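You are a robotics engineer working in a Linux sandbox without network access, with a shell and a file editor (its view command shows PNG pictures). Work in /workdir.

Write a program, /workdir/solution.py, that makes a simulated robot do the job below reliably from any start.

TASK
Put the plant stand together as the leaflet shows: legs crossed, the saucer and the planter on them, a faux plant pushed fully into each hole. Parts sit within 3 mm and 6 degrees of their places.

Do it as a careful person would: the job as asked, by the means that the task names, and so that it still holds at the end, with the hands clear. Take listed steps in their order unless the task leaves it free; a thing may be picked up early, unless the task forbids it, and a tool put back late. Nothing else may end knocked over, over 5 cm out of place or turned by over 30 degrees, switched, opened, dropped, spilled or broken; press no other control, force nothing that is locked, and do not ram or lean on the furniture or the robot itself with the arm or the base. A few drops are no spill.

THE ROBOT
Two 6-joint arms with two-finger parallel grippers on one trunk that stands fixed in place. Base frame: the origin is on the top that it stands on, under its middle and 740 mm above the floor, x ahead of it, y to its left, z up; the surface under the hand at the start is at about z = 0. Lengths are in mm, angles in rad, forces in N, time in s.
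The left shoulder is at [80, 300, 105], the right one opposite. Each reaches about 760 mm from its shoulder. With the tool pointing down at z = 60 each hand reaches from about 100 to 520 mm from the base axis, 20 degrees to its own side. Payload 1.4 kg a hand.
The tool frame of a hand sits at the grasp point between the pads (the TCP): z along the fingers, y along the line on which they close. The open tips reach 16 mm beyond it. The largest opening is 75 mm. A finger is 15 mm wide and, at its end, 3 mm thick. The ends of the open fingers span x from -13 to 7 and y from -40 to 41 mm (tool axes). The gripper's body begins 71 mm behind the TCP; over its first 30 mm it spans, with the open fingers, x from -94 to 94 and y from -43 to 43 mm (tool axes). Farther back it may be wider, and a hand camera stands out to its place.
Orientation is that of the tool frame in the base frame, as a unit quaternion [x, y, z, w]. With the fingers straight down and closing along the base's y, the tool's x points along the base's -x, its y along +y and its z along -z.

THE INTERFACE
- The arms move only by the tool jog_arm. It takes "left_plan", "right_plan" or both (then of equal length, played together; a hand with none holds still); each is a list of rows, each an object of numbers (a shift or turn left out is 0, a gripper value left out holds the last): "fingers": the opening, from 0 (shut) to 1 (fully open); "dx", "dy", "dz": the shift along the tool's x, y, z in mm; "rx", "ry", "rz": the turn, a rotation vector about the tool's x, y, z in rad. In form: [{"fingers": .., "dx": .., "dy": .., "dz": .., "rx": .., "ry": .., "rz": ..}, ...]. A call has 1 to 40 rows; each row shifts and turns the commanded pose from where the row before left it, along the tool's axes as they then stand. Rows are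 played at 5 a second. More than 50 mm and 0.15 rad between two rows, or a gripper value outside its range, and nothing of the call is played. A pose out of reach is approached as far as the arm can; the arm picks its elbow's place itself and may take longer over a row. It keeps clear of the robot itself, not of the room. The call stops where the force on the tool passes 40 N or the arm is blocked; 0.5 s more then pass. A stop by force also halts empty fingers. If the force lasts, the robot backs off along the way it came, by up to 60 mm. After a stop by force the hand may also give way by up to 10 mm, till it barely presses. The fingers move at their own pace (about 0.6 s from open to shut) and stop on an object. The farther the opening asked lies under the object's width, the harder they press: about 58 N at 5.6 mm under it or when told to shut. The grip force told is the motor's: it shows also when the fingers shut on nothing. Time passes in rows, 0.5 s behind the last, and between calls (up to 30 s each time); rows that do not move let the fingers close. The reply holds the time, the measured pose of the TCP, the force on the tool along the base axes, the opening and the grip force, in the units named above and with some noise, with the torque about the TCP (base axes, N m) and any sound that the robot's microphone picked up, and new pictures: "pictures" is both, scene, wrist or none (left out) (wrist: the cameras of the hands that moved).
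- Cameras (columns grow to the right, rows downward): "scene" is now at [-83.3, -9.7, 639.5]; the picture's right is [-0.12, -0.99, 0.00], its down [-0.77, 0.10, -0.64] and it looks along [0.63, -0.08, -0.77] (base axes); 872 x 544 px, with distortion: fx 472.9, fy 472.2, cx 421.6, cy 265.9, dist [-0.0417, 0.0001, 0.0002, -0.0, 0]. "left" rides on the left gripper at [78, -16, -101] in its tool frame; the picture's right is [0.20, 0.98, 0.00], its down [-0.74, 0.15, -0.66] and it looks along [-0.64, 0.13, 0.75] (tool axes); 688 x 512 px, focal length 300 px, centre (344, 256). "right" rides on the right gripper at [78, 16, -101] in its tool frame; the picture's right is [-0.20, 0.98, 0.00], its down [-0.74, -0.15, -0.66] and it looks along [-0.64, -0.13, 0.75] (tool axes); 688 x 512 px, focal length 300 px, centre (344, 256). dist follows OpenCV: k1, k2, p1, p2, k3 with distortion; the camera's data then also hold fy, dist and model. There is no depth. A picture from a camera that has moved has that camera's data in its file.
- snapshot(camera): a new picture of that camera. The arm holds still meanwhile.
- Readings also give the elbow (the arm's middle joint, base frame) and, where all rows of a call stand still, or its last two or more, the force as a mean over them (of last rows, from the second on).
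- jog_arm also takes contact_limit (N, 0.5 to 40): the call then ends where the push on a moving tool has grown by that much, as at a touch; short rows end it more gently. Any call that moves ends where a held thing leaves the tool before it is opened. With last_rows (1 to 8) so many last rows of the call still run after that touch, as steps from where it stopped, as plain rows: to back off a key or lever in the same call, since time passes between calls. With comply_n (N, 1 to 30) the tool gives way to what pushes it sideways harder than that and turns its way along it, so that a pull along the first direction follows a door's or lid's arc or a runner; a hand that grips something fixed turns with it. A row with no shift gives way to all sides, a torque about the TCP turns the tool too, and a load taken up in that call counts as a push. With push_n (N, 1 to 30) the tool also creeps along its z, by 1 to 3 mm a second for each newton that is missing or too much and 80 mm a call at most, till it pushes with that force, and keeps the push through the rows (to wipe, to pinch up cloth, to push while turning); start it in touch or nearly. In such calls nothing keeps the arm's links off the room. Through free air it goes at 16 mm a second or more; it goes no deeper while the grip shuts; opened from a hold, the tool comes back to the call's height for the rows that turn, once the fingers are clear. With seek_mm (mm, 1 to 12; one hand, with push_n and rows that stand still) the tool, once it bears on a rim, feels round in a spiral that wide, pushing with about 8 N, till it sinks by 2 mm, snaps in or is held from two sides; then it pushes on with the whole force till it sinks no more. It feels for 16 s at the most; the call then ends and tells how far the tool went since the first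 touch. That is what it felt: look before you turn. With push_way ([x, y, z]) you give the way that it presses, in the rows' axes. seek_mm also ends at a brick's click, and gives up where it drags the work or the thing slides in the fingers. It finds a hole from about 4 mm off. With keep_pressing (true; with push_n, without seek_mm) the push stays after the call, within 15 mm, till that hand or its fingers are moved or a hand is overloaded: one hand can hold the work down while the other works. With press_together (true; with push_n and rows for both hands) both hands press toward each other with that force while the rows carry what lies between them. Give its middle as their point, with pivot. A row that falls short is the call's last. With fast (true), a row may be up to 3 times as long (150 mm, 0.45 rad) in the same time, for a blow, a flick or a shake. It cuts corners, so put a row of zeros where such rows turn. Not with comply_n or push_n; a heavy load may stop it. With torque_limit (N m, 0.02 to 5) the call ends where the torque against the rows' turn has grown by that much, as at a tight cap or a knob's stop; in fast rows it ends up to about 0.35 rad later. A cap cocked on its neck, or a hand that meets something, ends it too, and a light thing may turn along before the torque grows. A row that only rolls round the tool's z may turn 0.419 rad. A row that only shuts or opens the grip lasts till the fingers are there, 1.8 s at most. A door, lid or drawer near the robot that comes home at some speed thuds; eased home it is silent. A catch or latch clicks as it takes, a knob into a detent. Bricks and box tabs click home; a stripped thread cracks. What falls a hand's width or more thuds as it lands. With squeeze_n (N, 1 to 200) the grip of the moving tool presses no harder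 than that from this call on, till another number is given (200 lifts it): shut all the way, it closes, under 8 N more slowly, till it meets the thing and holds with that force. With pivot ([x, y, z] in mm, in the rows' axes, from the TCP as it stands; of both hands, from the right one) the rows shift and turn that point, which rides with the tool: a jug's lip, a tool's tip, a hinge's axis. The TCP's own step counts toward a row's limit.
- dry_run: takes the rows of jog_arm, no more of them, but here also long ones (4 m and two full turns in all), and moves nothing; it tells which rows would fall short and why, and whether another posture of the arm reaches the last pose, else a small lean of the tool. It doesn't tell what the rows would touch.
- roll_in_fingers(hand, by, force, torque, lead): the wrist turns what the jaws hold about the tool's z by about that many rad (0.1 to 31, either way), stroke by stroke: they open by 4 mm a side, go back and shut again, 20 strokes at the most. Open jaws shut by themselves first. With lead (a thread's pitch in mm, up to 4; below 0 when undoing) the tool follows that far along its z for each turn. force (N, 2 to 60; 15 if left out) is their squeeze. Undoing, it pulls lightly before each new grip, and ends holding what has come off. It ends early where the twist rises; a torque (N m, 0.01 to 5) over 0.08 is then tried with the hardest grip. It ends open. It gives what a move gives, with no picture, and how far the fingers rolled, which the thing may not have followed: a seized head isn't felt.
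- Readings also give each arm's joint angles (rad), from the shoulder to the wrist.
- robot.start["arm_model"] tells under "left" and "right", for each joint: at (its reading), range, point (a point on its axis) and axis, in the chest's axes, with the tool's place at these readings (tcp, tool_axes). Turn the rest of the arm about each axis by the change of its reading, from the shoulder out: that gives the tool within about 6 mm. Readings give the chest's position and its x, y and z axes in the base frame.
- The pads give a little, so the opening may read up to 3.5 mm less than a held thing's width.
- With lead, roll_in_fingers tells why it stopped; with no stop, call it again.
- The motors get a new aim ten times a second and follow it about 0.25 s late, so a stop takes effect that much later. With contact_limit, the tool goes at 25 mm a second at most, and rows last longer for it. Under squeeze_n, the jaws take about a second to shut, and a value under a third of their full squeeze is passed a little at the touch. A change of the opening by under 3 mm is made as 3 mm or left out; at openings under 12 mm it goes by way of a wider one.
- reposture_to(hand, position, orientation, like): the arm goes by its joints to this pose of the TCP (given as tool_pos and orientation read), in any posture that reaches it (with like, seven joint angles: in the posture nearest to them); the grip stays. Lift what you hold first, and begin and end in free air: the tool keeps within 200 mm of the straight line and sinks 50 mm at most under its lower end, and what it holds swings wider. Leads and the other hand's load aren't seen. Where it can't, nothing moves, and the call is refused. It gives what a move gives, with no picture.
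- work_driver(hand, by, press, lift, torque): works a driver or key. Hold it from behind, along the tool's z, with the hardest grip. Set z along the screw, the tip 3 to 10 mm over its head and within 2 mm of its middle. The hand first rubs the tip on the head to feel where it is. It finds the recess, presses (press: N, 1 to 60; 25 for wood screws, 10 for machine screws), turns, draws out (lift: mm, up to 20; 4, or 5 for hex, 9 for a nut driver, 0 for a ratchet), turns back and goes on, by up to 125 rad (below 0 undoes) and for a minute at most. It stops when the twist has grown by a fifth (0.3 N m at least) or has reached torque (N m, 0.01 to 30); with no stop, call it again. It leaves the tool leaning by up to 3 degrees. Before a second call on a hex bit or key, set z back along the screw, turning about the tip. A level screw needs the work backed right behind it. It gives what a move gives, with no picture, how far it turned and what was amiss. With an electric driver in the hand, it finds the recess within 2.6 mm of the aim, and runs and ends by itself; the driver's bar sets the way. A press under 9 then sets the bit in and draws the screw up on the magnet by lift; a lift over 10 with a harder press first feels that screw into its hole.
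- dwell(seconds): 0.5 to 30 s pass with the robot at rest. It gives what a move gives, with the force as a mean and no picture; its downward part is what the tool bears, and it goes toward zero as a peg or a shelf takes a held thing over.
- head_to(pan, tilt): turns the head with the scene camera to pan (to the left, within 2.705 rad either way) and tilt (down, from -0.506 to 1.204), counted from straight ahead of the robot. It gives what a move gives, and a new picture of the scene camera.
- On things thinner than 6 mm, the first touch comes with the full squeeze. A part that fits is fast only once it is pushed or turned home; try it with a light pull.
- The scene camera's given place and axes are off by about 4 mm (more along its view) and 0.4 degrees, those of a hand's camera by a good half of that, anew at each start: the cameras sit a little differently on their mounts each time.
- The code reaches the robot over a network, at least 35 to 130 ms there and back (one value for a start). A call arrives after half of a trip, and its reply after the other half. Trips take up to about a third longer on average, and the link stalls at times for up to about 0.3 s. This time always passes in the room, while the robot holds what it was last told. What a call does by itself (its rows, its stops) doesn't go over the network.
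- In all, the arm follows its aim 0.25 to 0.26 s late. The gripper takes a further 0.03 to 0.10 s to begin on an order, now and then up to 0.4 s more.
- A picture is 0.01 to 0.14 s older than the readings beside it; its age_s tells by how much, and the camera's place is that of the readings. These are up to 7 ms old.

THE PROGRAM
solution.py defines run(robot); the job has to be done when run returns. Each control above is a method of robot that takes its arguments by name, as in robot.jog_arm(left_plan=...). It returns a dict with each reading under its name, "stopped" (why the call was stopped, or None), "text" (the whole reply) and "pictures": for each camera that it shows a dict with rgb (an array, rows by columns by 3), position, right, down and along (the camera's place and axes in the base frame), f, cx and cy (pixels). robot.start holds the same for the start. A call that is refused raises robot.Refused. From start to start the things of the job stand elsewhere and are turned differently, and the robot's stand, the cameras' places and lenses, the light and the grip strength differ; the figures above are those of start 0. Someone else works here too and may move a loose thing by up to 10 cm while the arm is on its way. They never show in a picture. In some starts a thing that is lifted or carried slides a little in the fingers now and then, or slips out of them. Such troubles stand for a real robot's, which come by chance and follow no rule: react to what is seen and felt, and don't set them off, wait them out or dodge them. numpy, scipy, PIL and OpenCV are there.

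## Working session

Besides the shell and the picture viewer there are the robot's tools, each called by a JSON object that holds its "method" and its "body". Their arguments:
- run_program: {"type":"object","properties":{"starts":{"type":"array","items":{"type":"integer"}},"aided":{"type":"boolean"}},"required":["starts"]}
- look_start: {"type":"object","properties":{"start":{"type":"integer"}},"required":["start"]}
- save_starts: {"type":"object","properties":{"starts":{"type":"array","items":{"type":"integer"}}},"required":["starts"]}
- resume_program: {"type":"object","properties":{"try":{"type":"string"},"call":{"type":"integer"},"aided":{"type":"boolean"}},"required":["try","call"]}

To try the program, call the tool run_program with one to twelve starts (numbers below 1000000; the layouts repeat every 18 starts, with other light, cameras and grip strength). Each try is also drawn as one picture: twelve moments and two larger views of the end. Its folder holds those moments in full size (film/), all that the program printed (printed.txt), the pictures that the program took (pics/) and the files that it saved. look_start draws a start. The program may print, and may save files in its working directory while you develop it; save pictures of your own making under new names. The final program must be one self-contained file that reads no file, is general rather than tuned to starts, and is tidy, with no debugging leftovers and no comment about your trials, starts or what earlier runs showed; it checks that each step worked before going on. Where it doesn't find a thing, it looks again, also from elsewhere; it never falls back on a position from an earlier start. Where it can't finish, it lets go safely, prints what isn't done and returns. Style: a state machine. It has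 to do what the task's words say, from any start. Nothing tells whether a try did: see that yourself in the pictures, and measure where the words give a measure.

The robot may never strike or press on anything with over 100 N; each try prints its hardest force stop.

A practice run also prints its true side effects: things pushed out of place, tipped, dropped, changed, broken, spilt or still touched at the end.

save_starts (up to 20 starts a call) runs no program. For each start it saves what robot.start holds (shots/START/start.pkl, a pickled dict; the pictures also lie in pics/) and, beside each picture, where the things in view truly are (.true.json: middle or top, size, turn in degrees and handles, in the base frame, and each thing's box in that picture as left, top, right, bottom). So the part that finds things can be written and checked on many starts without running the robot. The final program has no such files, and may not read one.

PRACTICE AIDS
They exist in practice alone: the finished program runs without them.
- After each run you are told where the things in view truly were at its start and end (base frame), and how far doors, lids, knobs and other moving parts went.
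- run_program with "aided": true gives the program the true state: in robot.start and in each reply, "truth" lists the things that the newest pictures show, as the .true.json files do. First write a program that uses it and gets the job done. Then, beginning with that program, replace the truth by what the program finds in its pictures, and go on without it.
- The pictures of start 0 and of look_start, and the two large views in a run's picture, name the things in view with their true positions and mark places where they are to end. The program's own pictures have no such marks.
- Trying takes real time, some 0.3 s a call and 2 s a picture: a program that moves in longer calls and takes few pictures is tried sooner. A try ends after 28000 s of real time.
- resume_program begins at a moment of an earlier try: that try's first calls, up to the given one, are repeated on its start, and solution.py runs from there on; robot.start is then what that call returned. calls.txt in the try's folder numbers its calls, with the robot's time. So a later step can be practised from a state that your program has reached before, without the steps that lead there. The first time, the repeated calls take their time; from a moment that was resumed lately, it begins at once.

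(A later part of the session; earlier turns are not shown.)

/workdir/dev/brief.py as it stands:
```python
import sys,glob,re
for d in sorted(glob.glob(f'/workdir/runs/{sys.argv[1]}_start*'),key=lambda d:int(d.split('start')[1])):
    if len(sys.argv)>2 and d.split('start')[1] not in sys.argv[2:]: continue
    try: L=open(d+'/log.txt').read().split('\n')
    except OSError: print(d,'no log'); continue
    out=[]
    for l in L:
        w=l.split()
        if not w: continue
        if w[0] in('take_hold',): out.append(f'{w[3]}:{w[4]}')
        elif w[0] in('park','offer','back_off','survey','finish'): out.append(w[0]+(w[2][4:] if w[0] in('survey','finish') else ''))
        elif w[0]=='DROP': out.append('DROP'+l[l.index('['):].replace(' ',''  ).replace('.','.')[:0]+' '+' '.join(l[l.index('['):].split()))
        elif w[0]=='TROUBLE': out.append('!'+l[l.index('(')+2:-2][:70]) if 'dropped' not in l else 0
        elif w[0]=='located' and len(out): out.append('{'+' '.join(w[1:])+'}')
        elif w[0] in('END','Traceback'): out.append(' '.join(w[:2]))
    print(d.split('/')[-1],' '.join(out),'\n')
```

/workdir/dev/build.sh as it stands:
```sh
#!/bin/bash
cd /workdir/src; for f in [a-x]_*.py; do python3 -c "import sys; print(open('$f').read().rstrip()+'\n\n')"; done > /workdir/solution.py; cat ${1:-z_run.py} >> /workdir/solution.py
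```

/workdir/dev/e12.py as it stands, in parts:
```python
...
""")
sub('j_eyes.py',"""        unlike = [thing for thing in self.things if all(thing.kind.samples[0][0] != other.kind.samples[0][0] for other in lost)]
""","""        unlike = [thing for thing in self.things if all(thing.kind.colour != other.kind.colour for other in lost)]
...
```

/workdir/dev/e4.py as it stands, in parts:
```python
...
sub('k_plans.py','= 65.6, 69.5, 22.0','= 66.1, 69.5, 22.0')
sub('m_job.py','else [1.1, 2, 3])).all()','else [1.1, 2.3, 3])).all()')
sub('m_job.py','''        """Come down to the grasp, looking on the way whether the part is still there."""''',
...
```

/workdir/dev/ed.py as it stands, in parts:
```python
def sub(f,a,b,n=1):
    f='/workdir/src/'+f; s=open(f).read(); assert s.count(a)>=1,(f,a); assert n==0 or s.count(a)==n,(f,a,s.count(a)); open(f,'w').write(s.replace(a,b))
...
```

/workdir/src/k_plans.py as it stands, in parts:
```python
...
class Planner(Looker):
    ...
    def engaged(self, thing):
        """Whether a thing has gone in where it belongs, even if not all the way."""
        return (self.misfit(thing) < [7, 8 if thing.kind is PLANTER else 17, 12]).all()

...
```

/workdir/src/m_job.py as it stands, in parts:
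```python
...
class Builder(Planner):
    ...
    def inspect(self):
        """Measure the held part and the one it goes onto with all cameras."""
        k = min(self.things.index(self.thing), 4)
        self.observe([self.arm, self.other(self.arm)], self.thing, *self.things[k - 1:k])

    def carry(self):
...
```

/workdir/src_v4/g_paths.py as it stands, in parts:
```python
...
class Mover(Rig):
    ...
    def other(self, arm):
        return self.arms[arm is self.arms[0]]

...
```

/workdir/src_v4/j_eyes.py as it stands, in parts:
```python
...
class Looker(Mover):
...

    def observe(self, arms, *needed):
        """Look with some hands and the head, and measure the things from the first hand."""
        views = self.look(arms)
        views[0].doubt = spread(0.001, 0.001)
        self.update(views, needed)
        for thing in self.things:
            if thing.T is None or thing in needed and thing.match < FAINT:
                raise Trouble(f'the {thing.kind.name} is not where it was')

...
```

```bash
cd /workdir/dev; export OMP_NUM_THREADS=1 OPENBLAS_NUM_THREADS=1; cat > e5.py <<'EOF'
from ed import *
sub('j_eyes.py','''    def observe(self, arms, *needed):
        """Look with some hands and the head, and measure the things from the first hand."""
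''','''    def observe(self, arms, *needed, strict=True):
        """Look with some hands and the head, and measure the things from the first hand.

        The needed things have to be seen. strict: no other thing may have gone missing.
        """
''')
sub('j_eyes.py','''        for thing in self.things:
            if thing.T is None or thing in needed''','''        for thing in self.things if strict else needed:
            if thing.T is None or thing in needed''')
sub('m_job.py','''        self.observe([self.arm, self.other(self.arm)], self.thing, *self.things[k - 1:k])
''','''        needed = self.thing, *self.things[k - 1:k]
        self.observe([self.arm, self.other(self.arm)], *needed, strict=not self.engaged(self.thing))
''')
EOF
python e5.py; grep -n "def parts" -A8 ../src/g_paths.py; grep -n "def obstacles" -A12 ../src/g_paths.py; grep -n "def where" -A5 ../src/g_paths.py; grep -n "observe" sim.py; sed -n 100,194p ../src/g_paths.py
```

```text
49:    def parts(self, ignore=(), layout=()):
50-        """The solids of the things: where they are, or where a dict has them instead."""
51-        return [body for thing in self.things if thing not in ignore and thing.T is not None
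52-                for body in thing.kind.at(layout[thing] if thing in layout else self.where(thing))]
53-
54-    def obstacles(self, arm, ignore=(), layout=()):
55-        """All that an arm must keep clear of. While a thing is lost, that is all the room it might take.
56-
57-        Where the other arm is to be ignored, it counts as resting.
54:    def obstacles(self, arm, ignore=(), layout=()):
55-        """All that an arm must keep clear of. While a thing is lost, that is all the room it might take.
56-
57-        Where the other arm is to be ignored, it counts as resting.
58-        """
59-        other = self.other(arm)
60-        robot = [(LIMBS[0][1], arm.model.root), (PLINTH, other.model.root), (ROUND_POLE, self.base @ shift(10))]
61-        return (GROUND + self.fixtures + robot + [UNKNOWN] * bool(self.lost()) + self.parts((arm.held, *ignore), layout)
62-                + arm_bodies(other, resting(other) if other in ignore else None))
63-
64-    def clearance(self, arm, Q, bodies, width=None, load=None):
65-        """How near the arm, with the points of a load on its tool, comes to anything in each posture."""
66-        if not 0 < len(Q) <= 80:
42:    def where(self, thing):
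43-        arm = self.holder(thing)
44-        return arm.T @ thing.T if arm else thing.T
45-
46-    def lost(self):
47-        return [thing for thing in self.things if thing.T is None]
        bodies = self.obstacles(arm)
        ends = self.room(arm, np.array([arm.q, goal]), bodies)
        for count in (0, 150, 600, 2000):
            via = self.detours(arm, goal, count) if count else self.corners(arm, goal)
            via = via[joint_room(via) > 0.03]
            via = via[self.room(arm, via, bodies) > MARGIN][:max(count // 10, 6)]
            nodes = np.r_[[arm.q, goal], via]
            lengths, checked = norm((nodes[:, None] - nodes) * EFFORT) + 40, set()
            for _ in range(250):
                way, previous = [1], dijkstra(lengths, indices=0, return_predecessors=True)[1]
                while way[0] > 0:
                    way.insert(0, previous[way[0]])
                if way[0] < 0:
                    break
                for i, j in zip(way, way[1:]):
                    if (i, j) not in checked:
                        Q = np.linspace(nodes[i], nodes[j], int(lengths[i, j] / 12))
                        needed = np.min([end - 1.5 + norm((Q - q) * EFFORT) / 8 for end, q in zip(ends, nodes)], 0)
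                        if (self.room(arm, Q, bodies) < np.minimum(needed, MARGIN)).any():
                            lengths[i, j] = lengths[j, i] = np.inf
                            break
                        checked.add((i, j))
                else:
                    return nodes[way[1:]]
        raise Trouble(f'no free way for the {arm.hand} arm')

    def travel(self, arm, goal):
        if np.isnan(goal).any():
            raise Trouble(f'the {arm.hand} arm does not reach there')
        self.follow(arm, self.route(arm, goal), 25 if arm.held else 35)

    def glide(self, arm, goal, pace=12, free=True):
        """Move the tool straight to a pose."""
        Q = arm.model.solve(line(arm.T, goal))
        if joint_room(Q).min() < -0.03:
            raise Trouble(f'the {arm.hand} arm cannot go straight there')
        self.follow(arm, Q.clip(LOW, HIGH), pace, free)

    def skim(self, arm, goal):
        """Carry a thing low over the table toward a tool pose at the stand, as far as that way is free."""
        load = apply(arm.held.T, arm.held.kind.skin)
        poses = line(arm.T, raised(goal, apply(arm.T, load)[:, 2].min() - apply(goal, load)[:, 2].min()))
        Q = arm.model.solve(poses)
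        free = (joint_room(Q) > 0.1) & (norm(apply(poses, load)[..., :2]).min(1) > 105)
        free[free] = self.room(arm, Q[free], self.obstacles(arm)) > MARGIN
        if free[:3].all():
            self.follow(arm, Q[np.minimum.accumulate(free)], 20)

    def lift(self, arm, height):
        """Raise the tool: straight up as far as the joints allow, then by the shoulder."""
        Q = arm.model.solve(line(arm.T, raised(arm.T, height)))
        Q = np.r_[[arm.q], Q[np.minimum.accumulate(joint_room(Q)) > 0.02]]
        left = arm.T[2, 3] + height - arm.model.tool(Q[-1])[2, 3]
        self.follow(arm, [*Q, arm.swung(Q[-1], np.zeros(3), left)], 12, not arm.adrift)

    def back_away(self, arm, height, way):
        """Raise the tool. Where something is above it, first draw it back: by a given way or a better one."""
        ways = np.array([Z, way, unit(way + Z), -arm.T[:3, 2], unit(unit(arm.T[:3, 3] * LEVEL) + 0.3 * Z)])
        Q = arm.model.solve(shift(*(ways[:, None] * np.arange(10, 61, 10)[:, None]).reshape(-1, 3).T) @ arm.T)
        rooms, reached = np.full(len(Q), -30.0), joint_room(Q) > 0
        rooms[reached] = self.room(arm, Q[reached], self.obstacles(arm, (self.other(arm),)))
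        rooms, reached = rooms.reshape(5, 6), reached.reshape(5, 6)
        best = np.argmax(rooms.clip(None, 5).sum(1) - np.arange(5))
        if best and reached[best].all() and (rooms[0, reached[0]] < 2).sum() > 1:
            self.glide(arm, shift(*60 * ways[best]) @ arm.T, 8, False)
            height = max(height - 60 * ways[best, 2], 0)
        self.lift(arm, height)

    def rest(self, arm):
        if norm((arm.q - resting(arm)) * EFFORT) > 40:
            self.travel(arm, resting(arm))
        if not arm.held and arm.width < OPENING - 5:
            self.grip(arm, OPENING)

    def viewpoint(self, arm, points, span, elevation, score, subject=None, avoid=()):
        """Go where the hand's camera sees some points of a subject well. Tells whether there is such a place."""
        uniform = lambda *limits: self.random.uniform(*limits, 4000)
        around, high, far = uniform(-np.pi, np.pi), uniform(*elevation) * DEG, uniform(*span)
        camera = (shift(*points.mean(0)) @ turn(2, around) @ turn(1, high - np.pi / 2) @ shift(z=far) @ DOWN
                  @ turn(2, uniform(-np.pi, np.pi)) @ turn(0, -uniform(0.1, 0.4)) @ turn(1, uniform(-0.2, 0.2)))
        Q = arm.model.solve(camera @ inv(arm.model.mount), 3)
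        cost = norm((Q - arm.q) * EFFORT) / 400 + far / 100 + score(camera)
        order, free = np.argsort(cost), []
        order = order[joint_room(Q[order]) > 0.08]
        bodies = self.obstacles(arm) + list(avoid)
        while len(order) and len(free) < 20:
            batch, order = order[:40], order[40:]
            free += list(batch[self.room(arm, Q[batch], bodies) > MARGIN + 8])
        screens = self.fixtures + self.parts([subject]) + arm_bodies(self.other(arm)) + list(avoid)
        for k in free:
            fingers = [body for body in arm_bodies(arm, Q[k]) if body[0] is not CAMERA_CASE]
            cost[k] += 8 * hidden(screens + fingers, camera[k, :3, 3], points).mean()
        if free:
            self.travel(arm, Q[min(free, key=cost.item)])
        return bool(free)
```

```bash
cd /workdir/dev; export OMP_NUM_THREADS=1 OPENBLAS_NUM_THREADS=1; ./build.sh; awk 'length>120' ../solution.py; python sim.py "[2]" 2>&1 | tail -3; ./build.sh ../dev/logrun.py
```

```text
The plant stand is put together.
2 cact:L 90/0 c9.3 | PARK[ 18. 132.] | cros:L 60/60 c0.1 | sauc:L 10/10 c0.8 | plan:L 20/20 c1.0 | succ1:L 20/20 c0.8 | succ2:R 30/30 c1.0 | cact:L 100/8 c3.1 14s
```

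{"method": "run_program", "body": {"starts": [69,70,71,72,73,74,75,76,77,83], "aided": false}}

```text
start 69: the program ran to its end; ended at 807 s after 370 calls; force stops 0; side effects: none; picture: runs/030_start69/film.png
truly, at the start (base frame, mm): crossing leg frame middle [428.0, -147.0, 69.0], turned 0.0 degrees; gilt saucer middle [244.0, 238.0, 14.0], turned -96.0 degrees; white planter middle [439.0, 305.0, 47.0], turned 135.0 degrees; faux cactus middle [463.0, 37.0, 21.0], turned 125.0 degrees; faux succulent middle [154.0, -156.0, 29.0], turned -64.0 degrees; faux succulent middle [227.0, -253.0, 29.0], turned -180.0 degrees; plant stand leaflet middle [641.0, 280.0, 133.0], turned -91.0 degrees; notched leg frame middle [368.0, 53.0, 69.0], turned -90.0 degrees; planter project board middle [368.0, 53.0, 15.0], turned -90.0 degrees
truly, at the end (base frame, mm): crossing leg frame middle [367.0, 52.0, 69.0], turned 0.0 degrees; gilt saucer middle [367.0, 52.0, 80.0], turned -46.0 degrees; white planter middle [366.0, 52.0, 117.0], turned 29.0 degrees; faux cactus middle [395.0, 52.0, 171.0], turned -109.0 degrees; faux succulent middle [352.0, 77.0, 151.0], turned -32.0 degrees; faux succulent middle [352.0, 28.0, 151.0], turned -92.0 degrees; notched leg frame middle [368.0, 53.0, 69.0], turned -90.0 degrees; plant stand leaflet middle [641.0, 280.0, 133.0], turned -91.0 degrees; planter project board middle [368.0, 53.0, 15.0], turned -90.0 degrees
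approach: the cactus is not where it was
The plant stand is put together.

start 70: the program ran to its end; ended at 767 s after 355 calls; force stops 0; side effects: none; picture: runs/030_start70/film.png
truly, at the start (base frame, mm): crossing leg frame middle [428.0, -97.0, 69.0], turned 0.0 degrees; gilt saucer middle [280.0, 332.0, 14.0], turned -119.0 degrees; white planter middle [446.0, 391.0, 47.0], turned -105.0 degrees; faux cactus middle [284.0, 78.0, 21.0], turned 48.0 degrees; faux succulent middle [208.0, -84.0, 29.0], turned -144.0 degrees; faux succulent middle [231.0, -181.0, 35.0], turned 25.0 degrees; notched leg frame middle [368.0, 103.0, 69.0], turned -90.0 degrees; plant stand leaflet middle [636.0, 349.0, 133.0], turned -90.0 degrees; planter project board middle [368.0, 103.0, 15.0], turned -90.0 degrees
truly, at the end (base frame, mm): crossing leg frame middle [368.0, 104.0, 69.0], turned 0.0 degrees; gilt saucer middle [368.0, 104.0, 80.0], turned -160.0 degrees; white planter middle [368.0, 103.0, 117.0], turned 149.0 degrees; faux cactus middle [397.0, 102.0, 171.0], turned 80.0 degrees; faux succulent middle [355.0, 127.0, 151.0], turned -119.0 degrees; faux succulent middle [354.0, 79.0, 151.0], turned 88.0 degrees; notched leg frame middle [368.0, 104.0, 69.0], turned -90.0 degrees; planter project board middle [368.0, 103.0, 15.0], turned -90.0 degrees; plant stand leaflet middle [636.0, 349.0, 133.0], turned -90.0 degrees
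The plant stand is put together.

start 71: the program ran to its end; ended at 783 s after 366 calls; force stops 0; side effects: none; picture: runs/030_start71/film.png
truly, at the start (base frame, mm): crossing leg frame middle [428.0, -97.0, 69.0], turned 0.0 degrees; gilt saucer middle [308.0, 318.0, 14.0], turned -175.0 degrees; white planter middle [448.0, 318.0, 47.0], turned -90.0 degrees; faux cactus middle [429.0, 110.0, 21.0], turned 146.0 degrees; faux succulent middle [135.0, -107.0, 29.0], turned -140.0 degrees; faux succulent middle [179.0, -216.0, 29.0], turned -75.0 degrees; notched leg frame middle [368.0, 103.0, 69.0], turned -90.0 degrees; plant stand leaflet middle [641.0, 324.0, 133.0], turned -93.0 degrees; planter project board middle [368.0, 103.0, 15.0], turned -90.0 degrees
truly, at the end (base frame, mm): crossing leg frame middle [368.0, 104.0, 69.0], turned 0.0 degrees; gilt saucer middle [368.0, 104.0, 80.0], turned 172.0 degrees; white planter middle [368.0, 103.0, 117.0], turned -90.0 degrees; faux cactus middle [396.0, 103.0, 171.0], turned 29.0 degrees; faux succulent middle [353.0, 79.0, 151.0], turned 145.0 degrees; faux succulent middle [354.0, 128.0, 151.0], turned -20.0 degrees; notched leg frame middle [368.0, 103.0, 69.0], turned -90.0 degrees; planter project board middle [368.0, 103.0, 15.0], turned -90.0 degrees; plant stand leaflet middle [641.0, 324.0, 133.0], turned -93.0 degrees
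approach: the saucer is not where it was
The plant stand is put together.

start 72: the program ran to its end; ended at 781 s after 385 calls; force stops 0; side effects: none; picture: runs/030_start72/film.png
truly, at the start (base frame, mm): crossing leg frame middle [428.0, -197.0, 69.0], turned 0.0 degrees; gilt saucer middle [266.0, 264.0, 14.0], turned 158.0 degrees; white planter middle [435.0, 290.0, 47.0], turned 170.0 degrees; faux cactus middle [436.0, 11.0, 21.0], turned 13.0 degrees; faux succulent middle [256.0, -356.0, 29.0], turned 55.0 degrees; faux succulent middle [124.0, -200.0, 29.0], turned 85.0 degrees; plant stand leaflet middle [638.0, 262.0, 133.0], turned -90.0 degrees; notched leg frame middle [368.0, 3.0, 69.0], turned -90.0 degrees; planter project board middle [368.0, 3.0, 15.0], turned -90.0 degrees
truly, at the end (base frame, mm): crossing leg frame middle [368.0, 2.0, 69.0], turned 0.0 degrees; gilt saucer middle [368.0, 2.0, 80.0], turned 112.0 degrees; white planter middle [367.0, 2.0, 117.0], turned 151.0 degrees; faux cactus middle [395.0, 3.0, 171.0], turned 70.0 degrees; faux succulent middle [353.0, -22.0, 151.0], turned -161.0 degrees; faux succulent middle [353.0, 26.0, 151.0], turned 170.0 degrees; notched leg frame middle [368.0, 3.0, 69.0], turned -90.0 degrees; plant stand leaflet middle [638.0, 262.0, 133.0], turned -90.0 degrees; planter project board middle [368.0, 3.0, 15.0], turned -90.0 degrees
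approach: the left arm was stopped: out of reach
approach: the left arm was stopped: out of reach
The plant stand is put together.

start 73: the program ran to its end; ended at 704 s after 338 calls; force stops 0; side effects: none; picture: runs/030_start73/film.png
truly, at the start (base frame, mm): crossing leg frame middle [428.0, -97.0, 69.0], turned 0.0 degrees; gilt saucer middle [243.0, 322.0, 14.0], turned 142.0 degrees; white planter middle [450.0, 358.0, 47.0], turned 58.0 degrees; faux cactus middle [506.0, -32.0, 21.0], turned -53.0 degrees; faux succulent middle [103.0, -88.0, 29.0], turned -120.0 degrees; faux succulent middle [157.0, -196.0, 29.0], turned 52.0 degrees; notched leg frame middle [368.0, 103.0, 69.0], turned -90.0 degrees; planter project board middle [368.0, 103.0, 15.0], turned -90.0 degrees; plant stand leaflet middle [647.0, 370.0, 133.0], turned -90.0 degrees
truly, at the end (base frame, mm): crossing leg frame middle [368.0, 103.0, 69.0], turned 0.0 degrees; gilt saucer middle [368.0, 104.0, 80.0], turned 38.0 degrees; white planter middle [368.0, 103.0, 117.0], turned 30.0 degrees; faux cactus middle [396.0, 103.0, 171.0], turned 83.0 degrees; faux succulent middle [354.0, 79.0, 151.0], turned 159.0 degrees; faux succulent middle [354.0, 127.0, 151.0], turned 111.0 degrees; notched leg frame middle [368.0, 103.0, 69.0], turned -90.0 degrees; planter project board middle [368.0, 103.0, 15.0], turned -90.0 degrees; plant stand leaflet middle [647.0, 370.0, 133.0], turned -90.0 degrees
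approach: the hand does not get to the cactus
The plant stand is put together.

start 74: the program ran to its end; ended at 1122 s after 562 calls; force stops 0; side effects: none; picture: runs/030_start74/film.png
truly, at the start (base frame, mm): crossing leg frame middle [428.0, -97.0, 69.0], turned 0.0 degrees; gilt saucer middle [253.0, 346.0, 14.0], turned 144.0 degrees; white planter middle [434.0, 372.0, 47.0], turned -95.0 degrees; faux cactus middle [455.0, 140.0, 21.0], turned 173.0 degrees; faux succulent middle [276.0, -281.0, 29.0], turned 11.0 degrees; faux succulent middle [166.0, -133.0, 29.0], turned -34.0 degrees; notched leg frame middle [368.0, 103.0, 69.0], turned -90.0 degrees; plant stand leaflet middle [638.0, 355.0, 133.0], turned -90.0 degrees; planter project board middle [368.0, 103.0, 15.0], turned -90.0 degrees
truly, at the end (base frame, mm): crossing leg frame middle [369.0, 104.0, 69.0], turned 0.0 degrees; gilt saucer middle [367.0, 103.0, 80.0], turned 170.0 degrees; white planter middle [366.0, 103.0, 117.0], turned -93.0 degrees; faux cactus middle [394.0, 101.0, 171.0], turned 32.0 degrees; faux succulent middle [350.0, 79.0, 151.0], turned 27.0 degrees; faux succulent middle [353.0, 128.0, 151.0], turned -7.0 degrees; notched leg frame middle [368.0, 103.0, 69.0], turned -90.0 degrees; planter project board middle [368.0, 103.0, 15.0], turned -90.0 degrees; plant stand leaflet middle [638.0, 355.0, 133.0], turned -90.0 degrees
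align: the succulent does not get to its place as it is held
park: the succulent is not where it was
take_hold: the fingers missed the succulent
approach: the succulent is not where it was
The plant stand is put together.

start 75: the program ran to its end; ended at 686 s after 328 calls; force stops 0; side effects: none; picture: runs/030_start75/film.png
truly, at the start (base frame, mm): crossing leg frame middle [428.0, -97.0, 69.0], turned 0.0 degrees; gilt saucer middle [261.0, 337.0, 14.0], turned 4.0 degrees; white planter middle [445.0, 398.0, 47.0], turned 51.0 degrees; faux cactus middle [470.0, -56.0, 21.0], turned 130.0 degrees; faux succulent middle [216.0, -229.0, 29.0], turned -108.0 degrees; faux succulent middle [196.0, -125.0, 29.0], turned -53.0 degrees; notched leg frame middle [368.0, 103.0, 69.0], turned -90.0 degrees; planter project board middle [368.0, 103.0, 15.0], turned -90.0 degrees; plant stand leaflet middle [638.0, 362.0, 133.0], turned -90.0 degrees
truly, at the end (base frame, mm): crossing leg frame middle [368.0, 103.0, 69.0], turned 0.0 degrees; gilt saucer middle [367.0, 103.0, 80.0], turned -52.0 degrees; white planter middle [368.0, 103.0, 117.0], turned 31.0 degrees; faux cactus middle [396.0, 103.0, 171.0], turned 54.0 degrees; faux succulent middle [354.0, 79.0, 151.0], turned -20.0 degrees; faux succulent middle [353.0, 127.0, 151.0], turned -39.0 degrees; notched leg frame middle [368.0, 103.0, 69.0], turned -90.0 degrees; planter project board middle [368.0, 103.0, 15.0], turned -90.0 degrees; plant stand leaflet middle [638.0, 362.0, 133.0], turned -90.0 degrees
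The plant stand is put together.

start 76: the program ran to its end; ended at 731 s after 361 calls; force stops 0; side effects: none; picture: runs/030_start76/film.png
truly, at the start (base frame, mm): crossing leg frame middle [428.0, -97.0, 69.0], turned 0.0 degrees; gilt saucer middle [277.0, 349.0, 14.0], turned 62.0 degrees; white planter middle [452.0, 301.0, 47.0], turned -134.0 degrees; faux cactus middle [260.0, 231.0, 21.0], turned 125.0 degrees; faux succulent middle [222.0, -77.0, 35.0], turned -109.0 degrees; faux succulent middle [166.0, -170.0, 28.0], turned 143.0 degrees; notched leg frame middle [368.0, 103.0, 69.0], turned -90.0 degrees; planter project board middle [368.0, 103.0, 15.0], turned -90.0 degrees; plant stand leaflet middle [649.0, 367.0, 133.0], turned -90.0 degrees
truly, at the end (base frame, mm): crossing leg frame middle [369.0, 103.0, 69.0], turned 1.0 degrees; gilt saucer middle [369.0, 104.0, 80.0], turned -24.0 degrees; white planter middle [369.0, 103.0, 117.0], turned 148.0 degrees; faux cactus middle [397.0, 102.0, 171.0], turned -17.0 degrees; faux succulent middle [354.0, 80.0, 151.0], turned -65.0 degrees; faux succulent middle [356.0, 128.0, 151.0], turned 143.0 degrees; notched leg frame middle [369.0, 103.0, 69.0], turned -90.0 degrees; planter project board middle [368.0, 103.0, 15.0], turned -90.0 degrees; plant stand leaflet middle [649.0, 367.0, 133.0], turned -90.0 degrees
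The plant stand is put together.

start 77: the program ran to its end; ended at 799 s after 381 calls; force stops 0; side effects: none; picture: runs/030_start77/film.png
truly, at the start (base frame, mm): crossing leg frame middle [428.0, 3.0, 69.0], turned 0.0 degrees; gilt saucer middle [247.0, 374.0, 14.0], turned -134.0 degrees; white planter middle [442.0, 472.0, 47.0], turned 41.0 degrees; faux cactus middle [480.0, 236.0, 21.0], turned -106.0 degrees; faux succulent middle [133.0, -9.0, 28.0], turned -122.0 degrees; faux succulent middle [118.0, -88.0, 29.0], turned 88.0 degrees; notched leg frame middle [368.0, 203.0, 69.0], turned -90.0 degrees; planter project board middle [368.0, 203.0, 15.0], turned -90.0 degrees; plant stand leaflet middle [638.0, 462.0, 133.0], turned -90.0 degrees
truly, at the end (base frame, mm): crossing leg frame middle [368.0, 203.0, 69.0], turned 0.0 degrees; gilt saucer middle [367.0, 203.0, 80.0], turned -121.0 degrees; white planter middle [368.0, 203.0, 117.0], turned 32.0 degrees; faux cactus middle [396.0, 204.0, 171.0], turned 10.0 degrees; faux succulent middle [353.0, 227.0, 151.0], turned 62.0 degrees; faux succulent middle [355.0, 178.0, 151.0], turned 25.0 degrees; notched leg frame middle [368.0, 203.0, 69.0], turned -90.0 degrees; planter project board middle [368.0, 203.0, 15.0], turned -90.0 degrees
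The plant stand is put together.

start 83: the program ran to its end; ended at 666 s after 319 calls; force stops 0; side effects: none; picture: runs/030_start83/film.png
truly, at the start (base frame, mm): crossing leg frame middle [428.0, -197.0, 69.0], turned 0.0 degrees; gilt saucer middle [248.0, 176.0, 14.0], turned 81.0 degrees; white planter middle [448.0, 218.0, 47.0], turned -90.0 degrees; faux cactus middle [472.0, -14.0, 21.0], turned 23.0 degrees; faux succulent middle [123.0, -174.0, 29.0], turned 106.0 degrees; faux succulent middle [243.0, -381.0, 29.0], turned 49.0 degrees; plant stand leaflet middle [644.0, 209.0, 133.0], turned -92.0 degrees; notched leg frame middle [368.0, 3.0, 69.0], turned -90.0 degrees; planter project board middle [368.0, 3.0, 15.0], turned -90.0 degrees
truly, at the end (base frame, mm): crossing leg frame middle [368.0, 3.0, 69.0], turned 0.0 degrees; gilt saucer middle [367.0, 3.0, 80.0], turned 44.0 degrees; white planter middle [369.0, 3.0, 117.0], turned -91.0 degrees; faux cactus middle [397.0, 2.0, 171.0], turned 173.0 degrees; faux succulent middle [355.0, 27.0, 151.0], turned 173.0 degrees; faux succulent middle [354.0, -21.0, 151.0], turned -176.0 degrees; notched leg frame middle [368.0, 3.0, 69.0], turned -90.0 degrees; planter project board middle [368.0, 3.0, 15.0], turned -90.0 degrees
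The plant stand is put together.
```

```bash
cd /workdir/dev; python brief.py 030; grep -n "" ../runs/030_start74/log.txt | sed -n '20,330p' | cut -c1-190 | grep -v "settle"
```

```text
030_start69 !the cactus is not where it was survey49 {cact [108. 53.4 14.4] t90} cact:l park cros:r sauc:l plan:l succ:l succ:r cact:l finish367 END 806.9 

030_start70 cact:r park cros:l sauc:l back_off plan:l succ:l succ:r cact:l finish352 END 766.5 

030_start71 cact:l park cros:l !the saucer is not where it was survey120 {sauc [-59.1 146.8 7.6] t2} sauc:l plan:l succ:l succ:r cact:l finish363 END 783.3 

030_start72 cact:r park cros:r sauc:l plan:l back_off back_off !the left arm was stopped: out of reach !the left arm was stopped: out of reach succ:l succ:r cact:r finish382 END 780.5 

030_start73 cros:l sauc:l back_off plan:l succ:l succ:r !the hand does not get to the cactus cact:l finish335 END 704.0 

030_start74 cact:l park cros:l sauc:l back_off plan:l succ:l succ:r !the succulent does not get to its place as it is held park !the succulent is not where it was survey357 {succ [ 224.6 -144.5 8.8] t61} succ:r !the fingers missed the succulent cact:l !the succulent is not where it was survey461 {succ [213. -96.9 12.8] t58} succ:r park succ:r finish559 END 1122.1 

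030_start75 cros:r sauc:l plan:l back_off succ:l succ:r cact:r offer cact:l finish325 END 686.2 

030_start76 cros:l sauc:l plan:l succ:r offer succ:l succ:r cact:l finish358 END 730.9 

030_start77 cact:l park cros:l sauc:l plan:l succ:r offer succ:l succ:r cact:l finish378 END 799.2 

030_start83 cros:r sauc:r plan:l succ:l succ:r cact:r finish316 END 666.2 

22:take_hold 216s call82 cros l w41.0 
23:decide 221s call84 cros l w15.4 
24:  look6 call86 ls 85 85 0 0 78 75 0 cros [  58.4 -196.7   77.4] t1.0
25:carry 222s call86 cros l w15.4 
26:  look7 call90 lrs 92 90 65 52 85 70 81 cros [ -2.5   0.3 151.4] t0.1 | notc [ 0.3  0.1 62.5] t0.1
27:align 238s call91 cros l w15.4 [ 2.3 34.   2.9]
28:  look8 call93 lrs 94 86 64 80 81 72 88 cros [-1.6  1.6 96.2] t2.9 | notc [ 0.3  0.2 62.5] t0.1
30:  look9 call103 lrs 94 86 69 78 79 72 87 cros [-0.8 -1.3 95.9] t3.7 | notc [ 0.4  0.4 62.5] t0.1
32:  look10 call108 lrs 93 87 68 77 80 70 89 cros [ 0.3 -0.1 97.7] t3.7 | notc [ 0.1 -0.2 62.6] t0.0
33:lower 258s call108 cros l w15.4 [ 0.2 35.2  3.7]
34:mesh 261s call109 cros l w15.4 [ 0.6 13.7  0.4]
35:  look11 call112 lrs 91 84 62 70 81 68 86 cros [ 0.1  0.5 68.3] t1.6 | notc [-0.2  0.3 62.7] t0.2
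36:lower 263s call112 cros l w15.4 [0.3 5.8 1.6]
37:seat 266s call113 cros l w15.4 [2.  0.4 0.4]
38:  press 3 [ 0.   0.   0.1  0.4  0.5 -0.3]
39:  look12 call119 lrs 91 84 67 62 83 68 89 cros [ 1.5  1.1 62.4] t0.1 | notc [ 1.5  0.9 62.8] t0.6
40:release 272s call119 cros l w15.4 [0.3 0.1 0.4]
41:  look13 call124 lrs 92 88 66 53 82 70 82 cros [ 1.4  0.8 62.3] t0.0 | notc [ 1.2  0.7 62.4] t0.6
42:choose 282s call124 cros l w28.2 [0.4 0.2 0.3]
43:approach 282s call124 sauc l w28.2 
44:  look14 call129 ls 81 52 84 59 78 75 86 sauc [-114.8  242.7    8.2] t0.8
45:  look15 call132 ls 75 44 85 63 78 77 87 sauc [-115.1  242.9    8.5] t0.4
48:take_hold 314s call139 sauc l w22.4 
49:decide 319s call141 sauc l w6.1 
50:  look16 call143 ls 78 47 86 67 78 75 89 sauc [-118.2  243.4   30.9] t1.5
51:carry 320s call143 sauc l w6.1 
52:  look17 call148 lrs 83 87 87 57 87 82 74 sauc [  4.1   0.6 150.3] t0.7 | cros [ 1.6  0.7 62.4] t0.1
53:align 339s call149 sauc l w6.1 [ 4.7 69.9 11.1]
54:  look18 call151 lrs 84 82 85 63 88 81 36 sauc [  0.2   5.3 143.9] t10.9 | cros [ 1.3  0.7 62.4] t0.1
56:  look19 call161 lrs 82 82 88 70 87 83 58 sauc [ -1.8   2.  148.2] t11.9 | cros [ 1.6  1.1 62.4] t0.1
57:lower 350s call161 sauc l w6.1 [ 3.5 74.1 11.9]
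58:seat 357s call163 sauc l w6.1 [1.  1.7 1.2]
59:  look20 call165 lrs 80 91 84 59 84 83 76 sauc [ 1.7  1.9 75.4] t1.0 | cros [ 1.4  0.9 62.6] t0.2
60:back_off 358s call165 sauc l w6.1 [1.2 1.3 1. ]
61:align 361s call166 sauc l w6.1 [1.3 1.4 1. ]
62:  look21 call168 lrs 80 91 85 52 87 87 75 sauc [ 1.9  2.  75.6] t1.2 | cros [ 1.4  1.  62.6] t0.2
64:  look22 call178 lrs 79 91 83 56 87 84 79 sauc [ 2.5  2.  80.8] t1.5 | cros [ 1.3  1.1 62.5] t0.2
66:  look23 call188 lrs 79 93 85 56 86 86 78 sauc [ 2.   1.1 79.3] t2.6 | cros [ 1.2  0.8 62.8] t0.1
68:  look24 call198 lrs 78 92 84 56 85 84 79 sauc [ 1.7  0.8 79.5] t2.8 | cros [ 1.2  0.9 62.6] t0.2
69:lower 392s call198 sauc l w5.8 [0.6 5.4 2.8]
70:seat 394s call199 sauc l w6.1 [0.8 0.3 3. ]
71:  look25 call201 lrs 76 92 84 57 85 84 77 sauc [ 1.6  1.3 75.6] t1.2 | cros [ 1.2  1.  62.6] t0.2
72:release 395s call201 sauc l w6.1 [0.7 1.5 1.2]
73:  look26 call206 lrs 88 92 79 66 87 83 80 sauc [ 1.5  0.9 74.4] t0.2 | cros [ 1.5  0.8 62.6] t0.1
74:choose 405s call206 sauc l w22.1 [0.4 0.3 0.2]
75:approach 405s call206 plan l w22.1 
76:  look27 call211 ls 90 86 72 79 76 77 89 plan [ 65.6 269.   41.2] t0.6
77:  look28 call214 ls 88 83 70 76 78 77 88 plan [ 65.6 269.4  41. ] t0.7
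80:take_hold 430s call219 plan l w22.1 
81:decide 435s call221 plan l w3.8 
82:  look29 call223 ls 88 82 70 68 76 77 87 plan [ 58.9 270.5  57. ] t0.9
83:carry 436s call223 plan l w3.8 
84:  look30 call227 lrs 90 79 76 77 80 81 78 plan [ -6.1  -0.4 177.9] t2.7 | sauc [ 1.2  1.1 74.4] t0.3
85:  offset [7.2 1.3]
86:align 454s call228 plan l w3.8 [16.5 65.7 10.3]
87:  look31 call230 lrs 90 81 76 69 78 82 71 plan [-14.3   6.6 176.4] t10.8 | sauc [ 1.2  1.1 74.3] t0.3
88:  offset [15.4 -5.6]
90:  look32 call237 lrs 90 78 78 70 78 83 74 plan [ -7.2   6.1 179.9] t11.2 | sauc [ 1.1  1.  74.4] t0.3
91:  offset [ 8.2 -5.1]
92:lower 464s call237 plan l w3.8 [ 9.6 69.4 11.2]
93:seat 471s call239 plan l w3.8 [0.5 0.3 0.7]
94:  look33 call241 lrs 87 85 62 73 80 84 79 plan [  1.6   1.1 110.8] t0.5 | sauc [ 0.8  0.9 74.6] t0.3
95:  offset [-0.9 -0.1]
96:release 472s call241 plan l w3.8 [0.9 0.3 0.7]
97:  look34 call246 lrs 90 74 70 89 78 84 81 plan [  1.2   1.7 111. ] t0.4 | sauc [ 0.2  1.7 74.7] t0.3
98:  offset [-1.2 -0.1]
99:choose 482s call246 plan l w21.8 [1.2 0.5 0.5]
100:approach 482s call246 succ l w21.8 
101:  look35 call251 ls 0 0 0 17 86 48 0 succ [-200.4 -236.    23.1] t0.8
102:  look36 call254 ls 0 0 0 0 82 61 0 succ [-200.8 -235.8   22.9] t0.8
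105:take_hold 511s call261 succ l w61.8 
106:decide 518s call263 succ l w41.6 
107:  look37 call265 ls 0 0 0 0 81 59 0 succ [-200.  -235.9   42.4] t1.5
108:carry 519s call265 succ l w41.6 
109:  look38 call270 lrs 85 89 73 83 85 83 77 succ [-12.9  30.5 188.8] t0.9 | plan [  1.5   1.  110.9] t0.7
110:  offset [-1.1 -0.2]
111:align 538s call271 succ l w41.3 [ 3.  31.3  2.5]
112:  look39 call273 lrs 85 86 67 86 84 80 79 succ [-14.8  26.8 176.1] t3.1 | plan [  1.8   1.3 110.8] t0.7
113:  offset [-1.  -0.2]
114:lower 539s call273 succ l w41.3 [ 3.  31.4  2.5]
115:seat 545s call275 succ l w41.3 [0.8 0.4 0.3]
116:  press 12 [-0.1 -0.1 -0.1 -0.5 -0.4  0.2]
117:  look40 call281 lrs 87 90 71 80 83 82 77 succ [-12.   26.  144.4] t1.8 | plan [  1.9   1.  110.6] t0.6
118:  offset [-1.5  0.1]
119:centre 552s call281 succ l w41.3 
120:  shove [-1.5  0.1] lean21 0.9:0.5 1.2:0.6 1.4:0.5 1.7:0.8 1.9:1.0 2.0:1.5 0.0:0.9 [-0.9 -0.  -0.1] [ 0.1  0.2 -0. ]
121:  look41 call290 lrs 88 89 69 81 77 86 76 succ [-12.6  25.6 144.1] t1.8 | plan [  1.7   0.9 110.6] t0.5
122:  offset [-1.3 -0. ]
123:release 560s call290 succ l w41.3 [0.8 0.4 2.2]
124:  look42 call295 lrs 84 88 63 83 84 82 77 succ [-11.9  25.8 144.5] t0.2 | plan [  2.    1.  110.8] t0.6
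125:  offset [-1.2  0. ]
126:choose 569s call295 succ l w54.4 [0.8 0.3 0.9]
127:approach 569s call295 succ r w74.9 
128:  look43 call301 rs 77 67 52 59 21 83 74 succ [ -91.4 -384.1   23.5] t1.0
129:  look44 call304 rs 84 72 42 55 39 80 72 succ [ -91.3 -385.3   22.8] t0.9
132:take_hold 594s call306 succ r w62.1 
133:decide 600s call308 succ r w41.6 
134:  look45 call310 r?s 78 71 50 58 29 75 77 succ [ -92.8 -384.3   44.5] t1.4
135:carry 601s call310 succ r w41.6 
136:  look46 call315 rls 89 86 53 81 82 84 82 succ [ -9.9 -19.7 191.8] t3.1 | plan [  2.4   0.6 110.4] t0.6
137:  offset [-1.3 -0.2]
138:align 623s call316 succ r w41.6 [ 3.3 22.5  0.3]
139:  look47 call318 rls 88 88 54 78 88 82 82 succ [-11.9 -25.8 166.5] t3.9 | plan [  1.8   0.5 110.4] t0.6
140:  offset [-1.3 -0.5]
142:  look48 call328 rls 88 87 50 82 85 84 80 succ [-12.2 -23.9 182.5] t5.4 | plan [  2.    0.4 110.5] t0.7
143:  offset [-1.4 -0.4]
145:  look49 call338 rls 89 85 58 78 87 85 82 succ [-14.8 -26.7 171.3] t2.9 | plan [  1.7   0.5 110.4] t0.7
146:  offset [-1.4 -0.5]
148:  look50 call342 rls 89 86 51 81 83 84 82 succ [-13.  -25.6 174.7] t4.1 | plan [  1.8   0.4 110.6] t0.7
149:  offset [-1.4 -0.5]
150:  TROUBLE Trouble('the succulent does not get to its place as it is held')
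151:recover 655s call342 succ r w41.6 
152:choose 662s call344 succ r w41.6 [17.  90.5  9.9]
153:decide 662s call344 succ r w41.6 
154:  look51 call346 rs 77 39 52 81 73 80 78 succ [-21.1 -35.4 237.9] t11.3
155:park 670s call347 succ r w41.6 
157:  look52 call355 rs 86 0 31 38 0 -- 77 
158:  TROUBLE Trouble('the succulent is not where it was')
159:recover 693s call355 succ r w53.8 
160:choose 698s call357 succ r w53.8 
161:survey 698s call357 succ r w53.8 
162:  look53 call376 lllsrrrss 92 94 87 86 85 -- 88 
163:  located succ [ 224.6 -144.5    8.8] t61
164:choose 749s call376 succ r w74.6 [265.7 135.8  60.7]
165:approach 749s call376 succ r w74.6 
166:  look54 call380 rs 76 0 39 61 41 88 77 succ [ 224.5 -144.7    8.7] t61.3
167:  look55 call383 rs 76 0 39 62 23 86 75 succ [ 223.7 -143.7    8.6] t61.5
170:take_hold 781s call393 succ r w61.4 
171:  TROUBLE Trouble('the fingers missed the succulent')
172:recover 790s call395 succ r w62.4 
173:choose 794s call397 succ r w62.4 [265.1 136.1  61.3]
174:approach 794s call397 cact l w74.9 
175:  look56 call403 ls 87 66 39 61 41 0 89 cact [ 16.3 163.1  14.4] t90.4
176:  look57 call406 ls 86 50 39 58 0 0 87 cact [ 16.  163.   14.4] t90.4
179:take_hold 823s call414 cact l w48.0 
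180:decide 829s call416 cact l w27.8 
181:  look58 call418 ls 63 41 39 66 44 0 84 cact [ 16.5 163.3  39.4] t90.5
182:carry 830s call418 cact l w27.8 
183:  look59 call423 lrs 88 0 43 73 87 0 83 cact [ 36.5 -17.2 206. ] t27.9 | plan [  2.1   0.4 110.7] t0.3
184:  offset [-1.3  0.3]
185:align 854s call424 cact l w27.8 [ 3.1 28.2  1.8]
186:  look60 call426 lrs 86 0 50 75 81 0 87 cact [ 27.2   2.8 193.8] t2.3 | plan [  2.2   1.2 109.9] t0.3
187:  offset [-1.6 -0.7]
189:  look61 call434 lrs 88 0 50 78 81 0 86 cact [ 26.2   2.4 195.8] t2.4 | plan [  2.1   0.9 109.9] t0.2
190:  offset [-1.5 -0.6]
191:lower 864s call434 cact l w27.8 [ 3.7 31.1  2.4]
192:seat 869s call436 cact l w27.8 [0.5 0.3 0.2]
193:  press 12 [ 0.   0.   0.  -0.2  0.2 -0.4]
194:  look62 call442 lrs 87 52 45 78 88 5 75 cact [ 29.    1.4 164.3] t0.2 | plan [  1.5   1.8 109.9] t0.0
195:  offset [-1.1 -1.2]
196:centre 878s call442 cact l w27.8 
197:  shove [-1.1 -1.2] lean62 1.0:0.4 1.2:1.1 1.4:1.8 0.0:2.2 [-1.3 -1.8  0.7] [-0.3  0.1 -0.2]
198:  look63 call448 lrs 88 52 45 75 89 4 76 cact [ 27.7   0.1 164.9] t0.7 | plan [  0.4   0.7 110.2] t0.1
199:  offset [-0.2 -0.1]
200:release 884s call448 cact l w27.8 [0.3 0.  0.8]
201:  look64 call453 lrs 88 0 45 82 83 0 88 cact [ 28.2   0.3 164.8] t0.5 | plan [  0.2   0.4 110.5] t0.1
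202:  offset [0.1 0.1]
203:choose 893s call453 cact l w40.6 [0.7 0.4 0.6]
204:approach 893s call453 succ r w74.9 
205:  look65 call459 rs 83 57 57 66 33 -- 0 
206:  TROUBLE Trouble('the succulent is not where it was')
207:recover 907s call459 succ r w62.1 
208:choose 912s call461 succ r w62.1 
209:survey 912s call461 succ r w62.1 
210:  look66 call481 lllsrrrss 89 88 72 87 41 -- 68 
211:  located succ [213.  -96.9  12.8] t58
212:choose 970s call481 succ r w74.9 [237.9 131.9  57.8]
213:approach 970s call481 succ r w74.9 
214:  look67 call485 rs 76 81 52 72 41 74 0 succ [213.6 -98.7  11.9] t58.2
215:  look68 call488 rs 76 78 42 66 50 69 0 succ [214.2 -98.   11.5] t58.8
218:take_hold 999s call498 succ r w22.1 
219:decide 1006s call500 succ r w4.8 
220:  look69 call502 rs 76 73 39 61 41 62 0 succ [ 211.1 -100.    23.3] t58.4
221:park 1006s call502 succ r w4.8 
223:  look70 call513 rs 82 81 62 70 45 78 0 succ [  66.3 -183.2   17.4] t59.5
224:choose 1033s call513 succ r w21.8 [180.  127.1  59.4]
225:approach 1033s call513 succ r w21.8 
226:  look71 call517 rs 78 79 63 61 0 89 0 succ [  66.3 -183.4   17.2] t59.4
227:  look72 call520 rs 80 71 59 63 41 90 0 succ [  66.6 -182.7   16.8] t59.2
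230:take_hold 1049s call523 succ r w61.8 
231:decide 1055s call525 succ r w41.9 
232:  look73 call527 rs 81 68 68 63 33 89 0 succ [  66.2 -182.8   37.7] t59.0
233:carry 1056s call527 succ r w41.9 
234:  look74 call531 rls 84 83 56 85 89 88 76 succ [-15.9 -23.9 185. ] t5.4 | plan [  0.3   0.1 110.6] t0.2
235:  offset [ 0.4 -0.1]
236:align 1072s call532 succ r w41.9 [ 4.8 35.3  2.4]
237:  look75 call534 rls 79 79 55 75 86 88 72 succ [-18.3 -22.5 180.2] t1.6 | plan [  0.8  -0.2 110.3] t0.6
238:  offset [ 0.3 -0.2]
240:  look76 call539 rls 85 86 56 74 82 92 69 succ [-15.2 -24.5 176. ] t2.2 | plan [  0.6  -0.  110.7] t0.9
241:  offset [ 0.2 -0.2]
242:lower 1078s call539 succ r w41.9 [ 2.  30.9  2.3]
243:seat 1084s call541 succ r w41.9 [0.8 0.5 0.2]
244:  press 12 [-0.2 -0.   0.1 -0.2  0.1 -0.1]
245:  look77 call547 rls 79 89 66 77 81 83 68 succ [-15.  -24.4 143.6] t1.6 | plan [  0.4   0.5 110.5] t0.8
246:  offset [ 0.6 -1. ]
247:centre 1093s call547 succ r w41.9 
248:  shove [ 0.6 -1. ] lean63 0.9:0.2 1.2:0.4 1.4:0.5 1.7:1.6 0.0:1.4 [ 1.  -1.   0.3] [ 0.  -0.  -0.3]
249:  look78 call554 rls 82 89 63 80 80 84 69 succ [-13.9 -25.3 144.3] t1.6 | plan [  0.8  -0.1 110.7] t0.9
250:  offset [ 0.1 -0.5]
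251:release 1101s call554 succ r w41.9 [2.  0.7 1.1]
252:  look79 call559 rls 67 81 58 80 85 85 76 succ [-15.9 -25.4 142.9] t0.1 | plan [ -1.5  -0.3 110.1] t0.6
253:  offset [ 2.3 -0.2]
254:choose 1110s call559 succ r w53.8 [2.  1.4 0.7]
255:finish 1110s call559 succ r w53.8 
256:END 1122.1 [('notc', array([1. , 0.1, 0.4])), ('cros', array([2. , 0.4, 0.8])), ('sauc', array([1.4, 1.4, 0.9])), ('plan', array([2.3, 0.4, 1.6])), ('succ', array([1.3, 0.4, 1.6])), ('su
```

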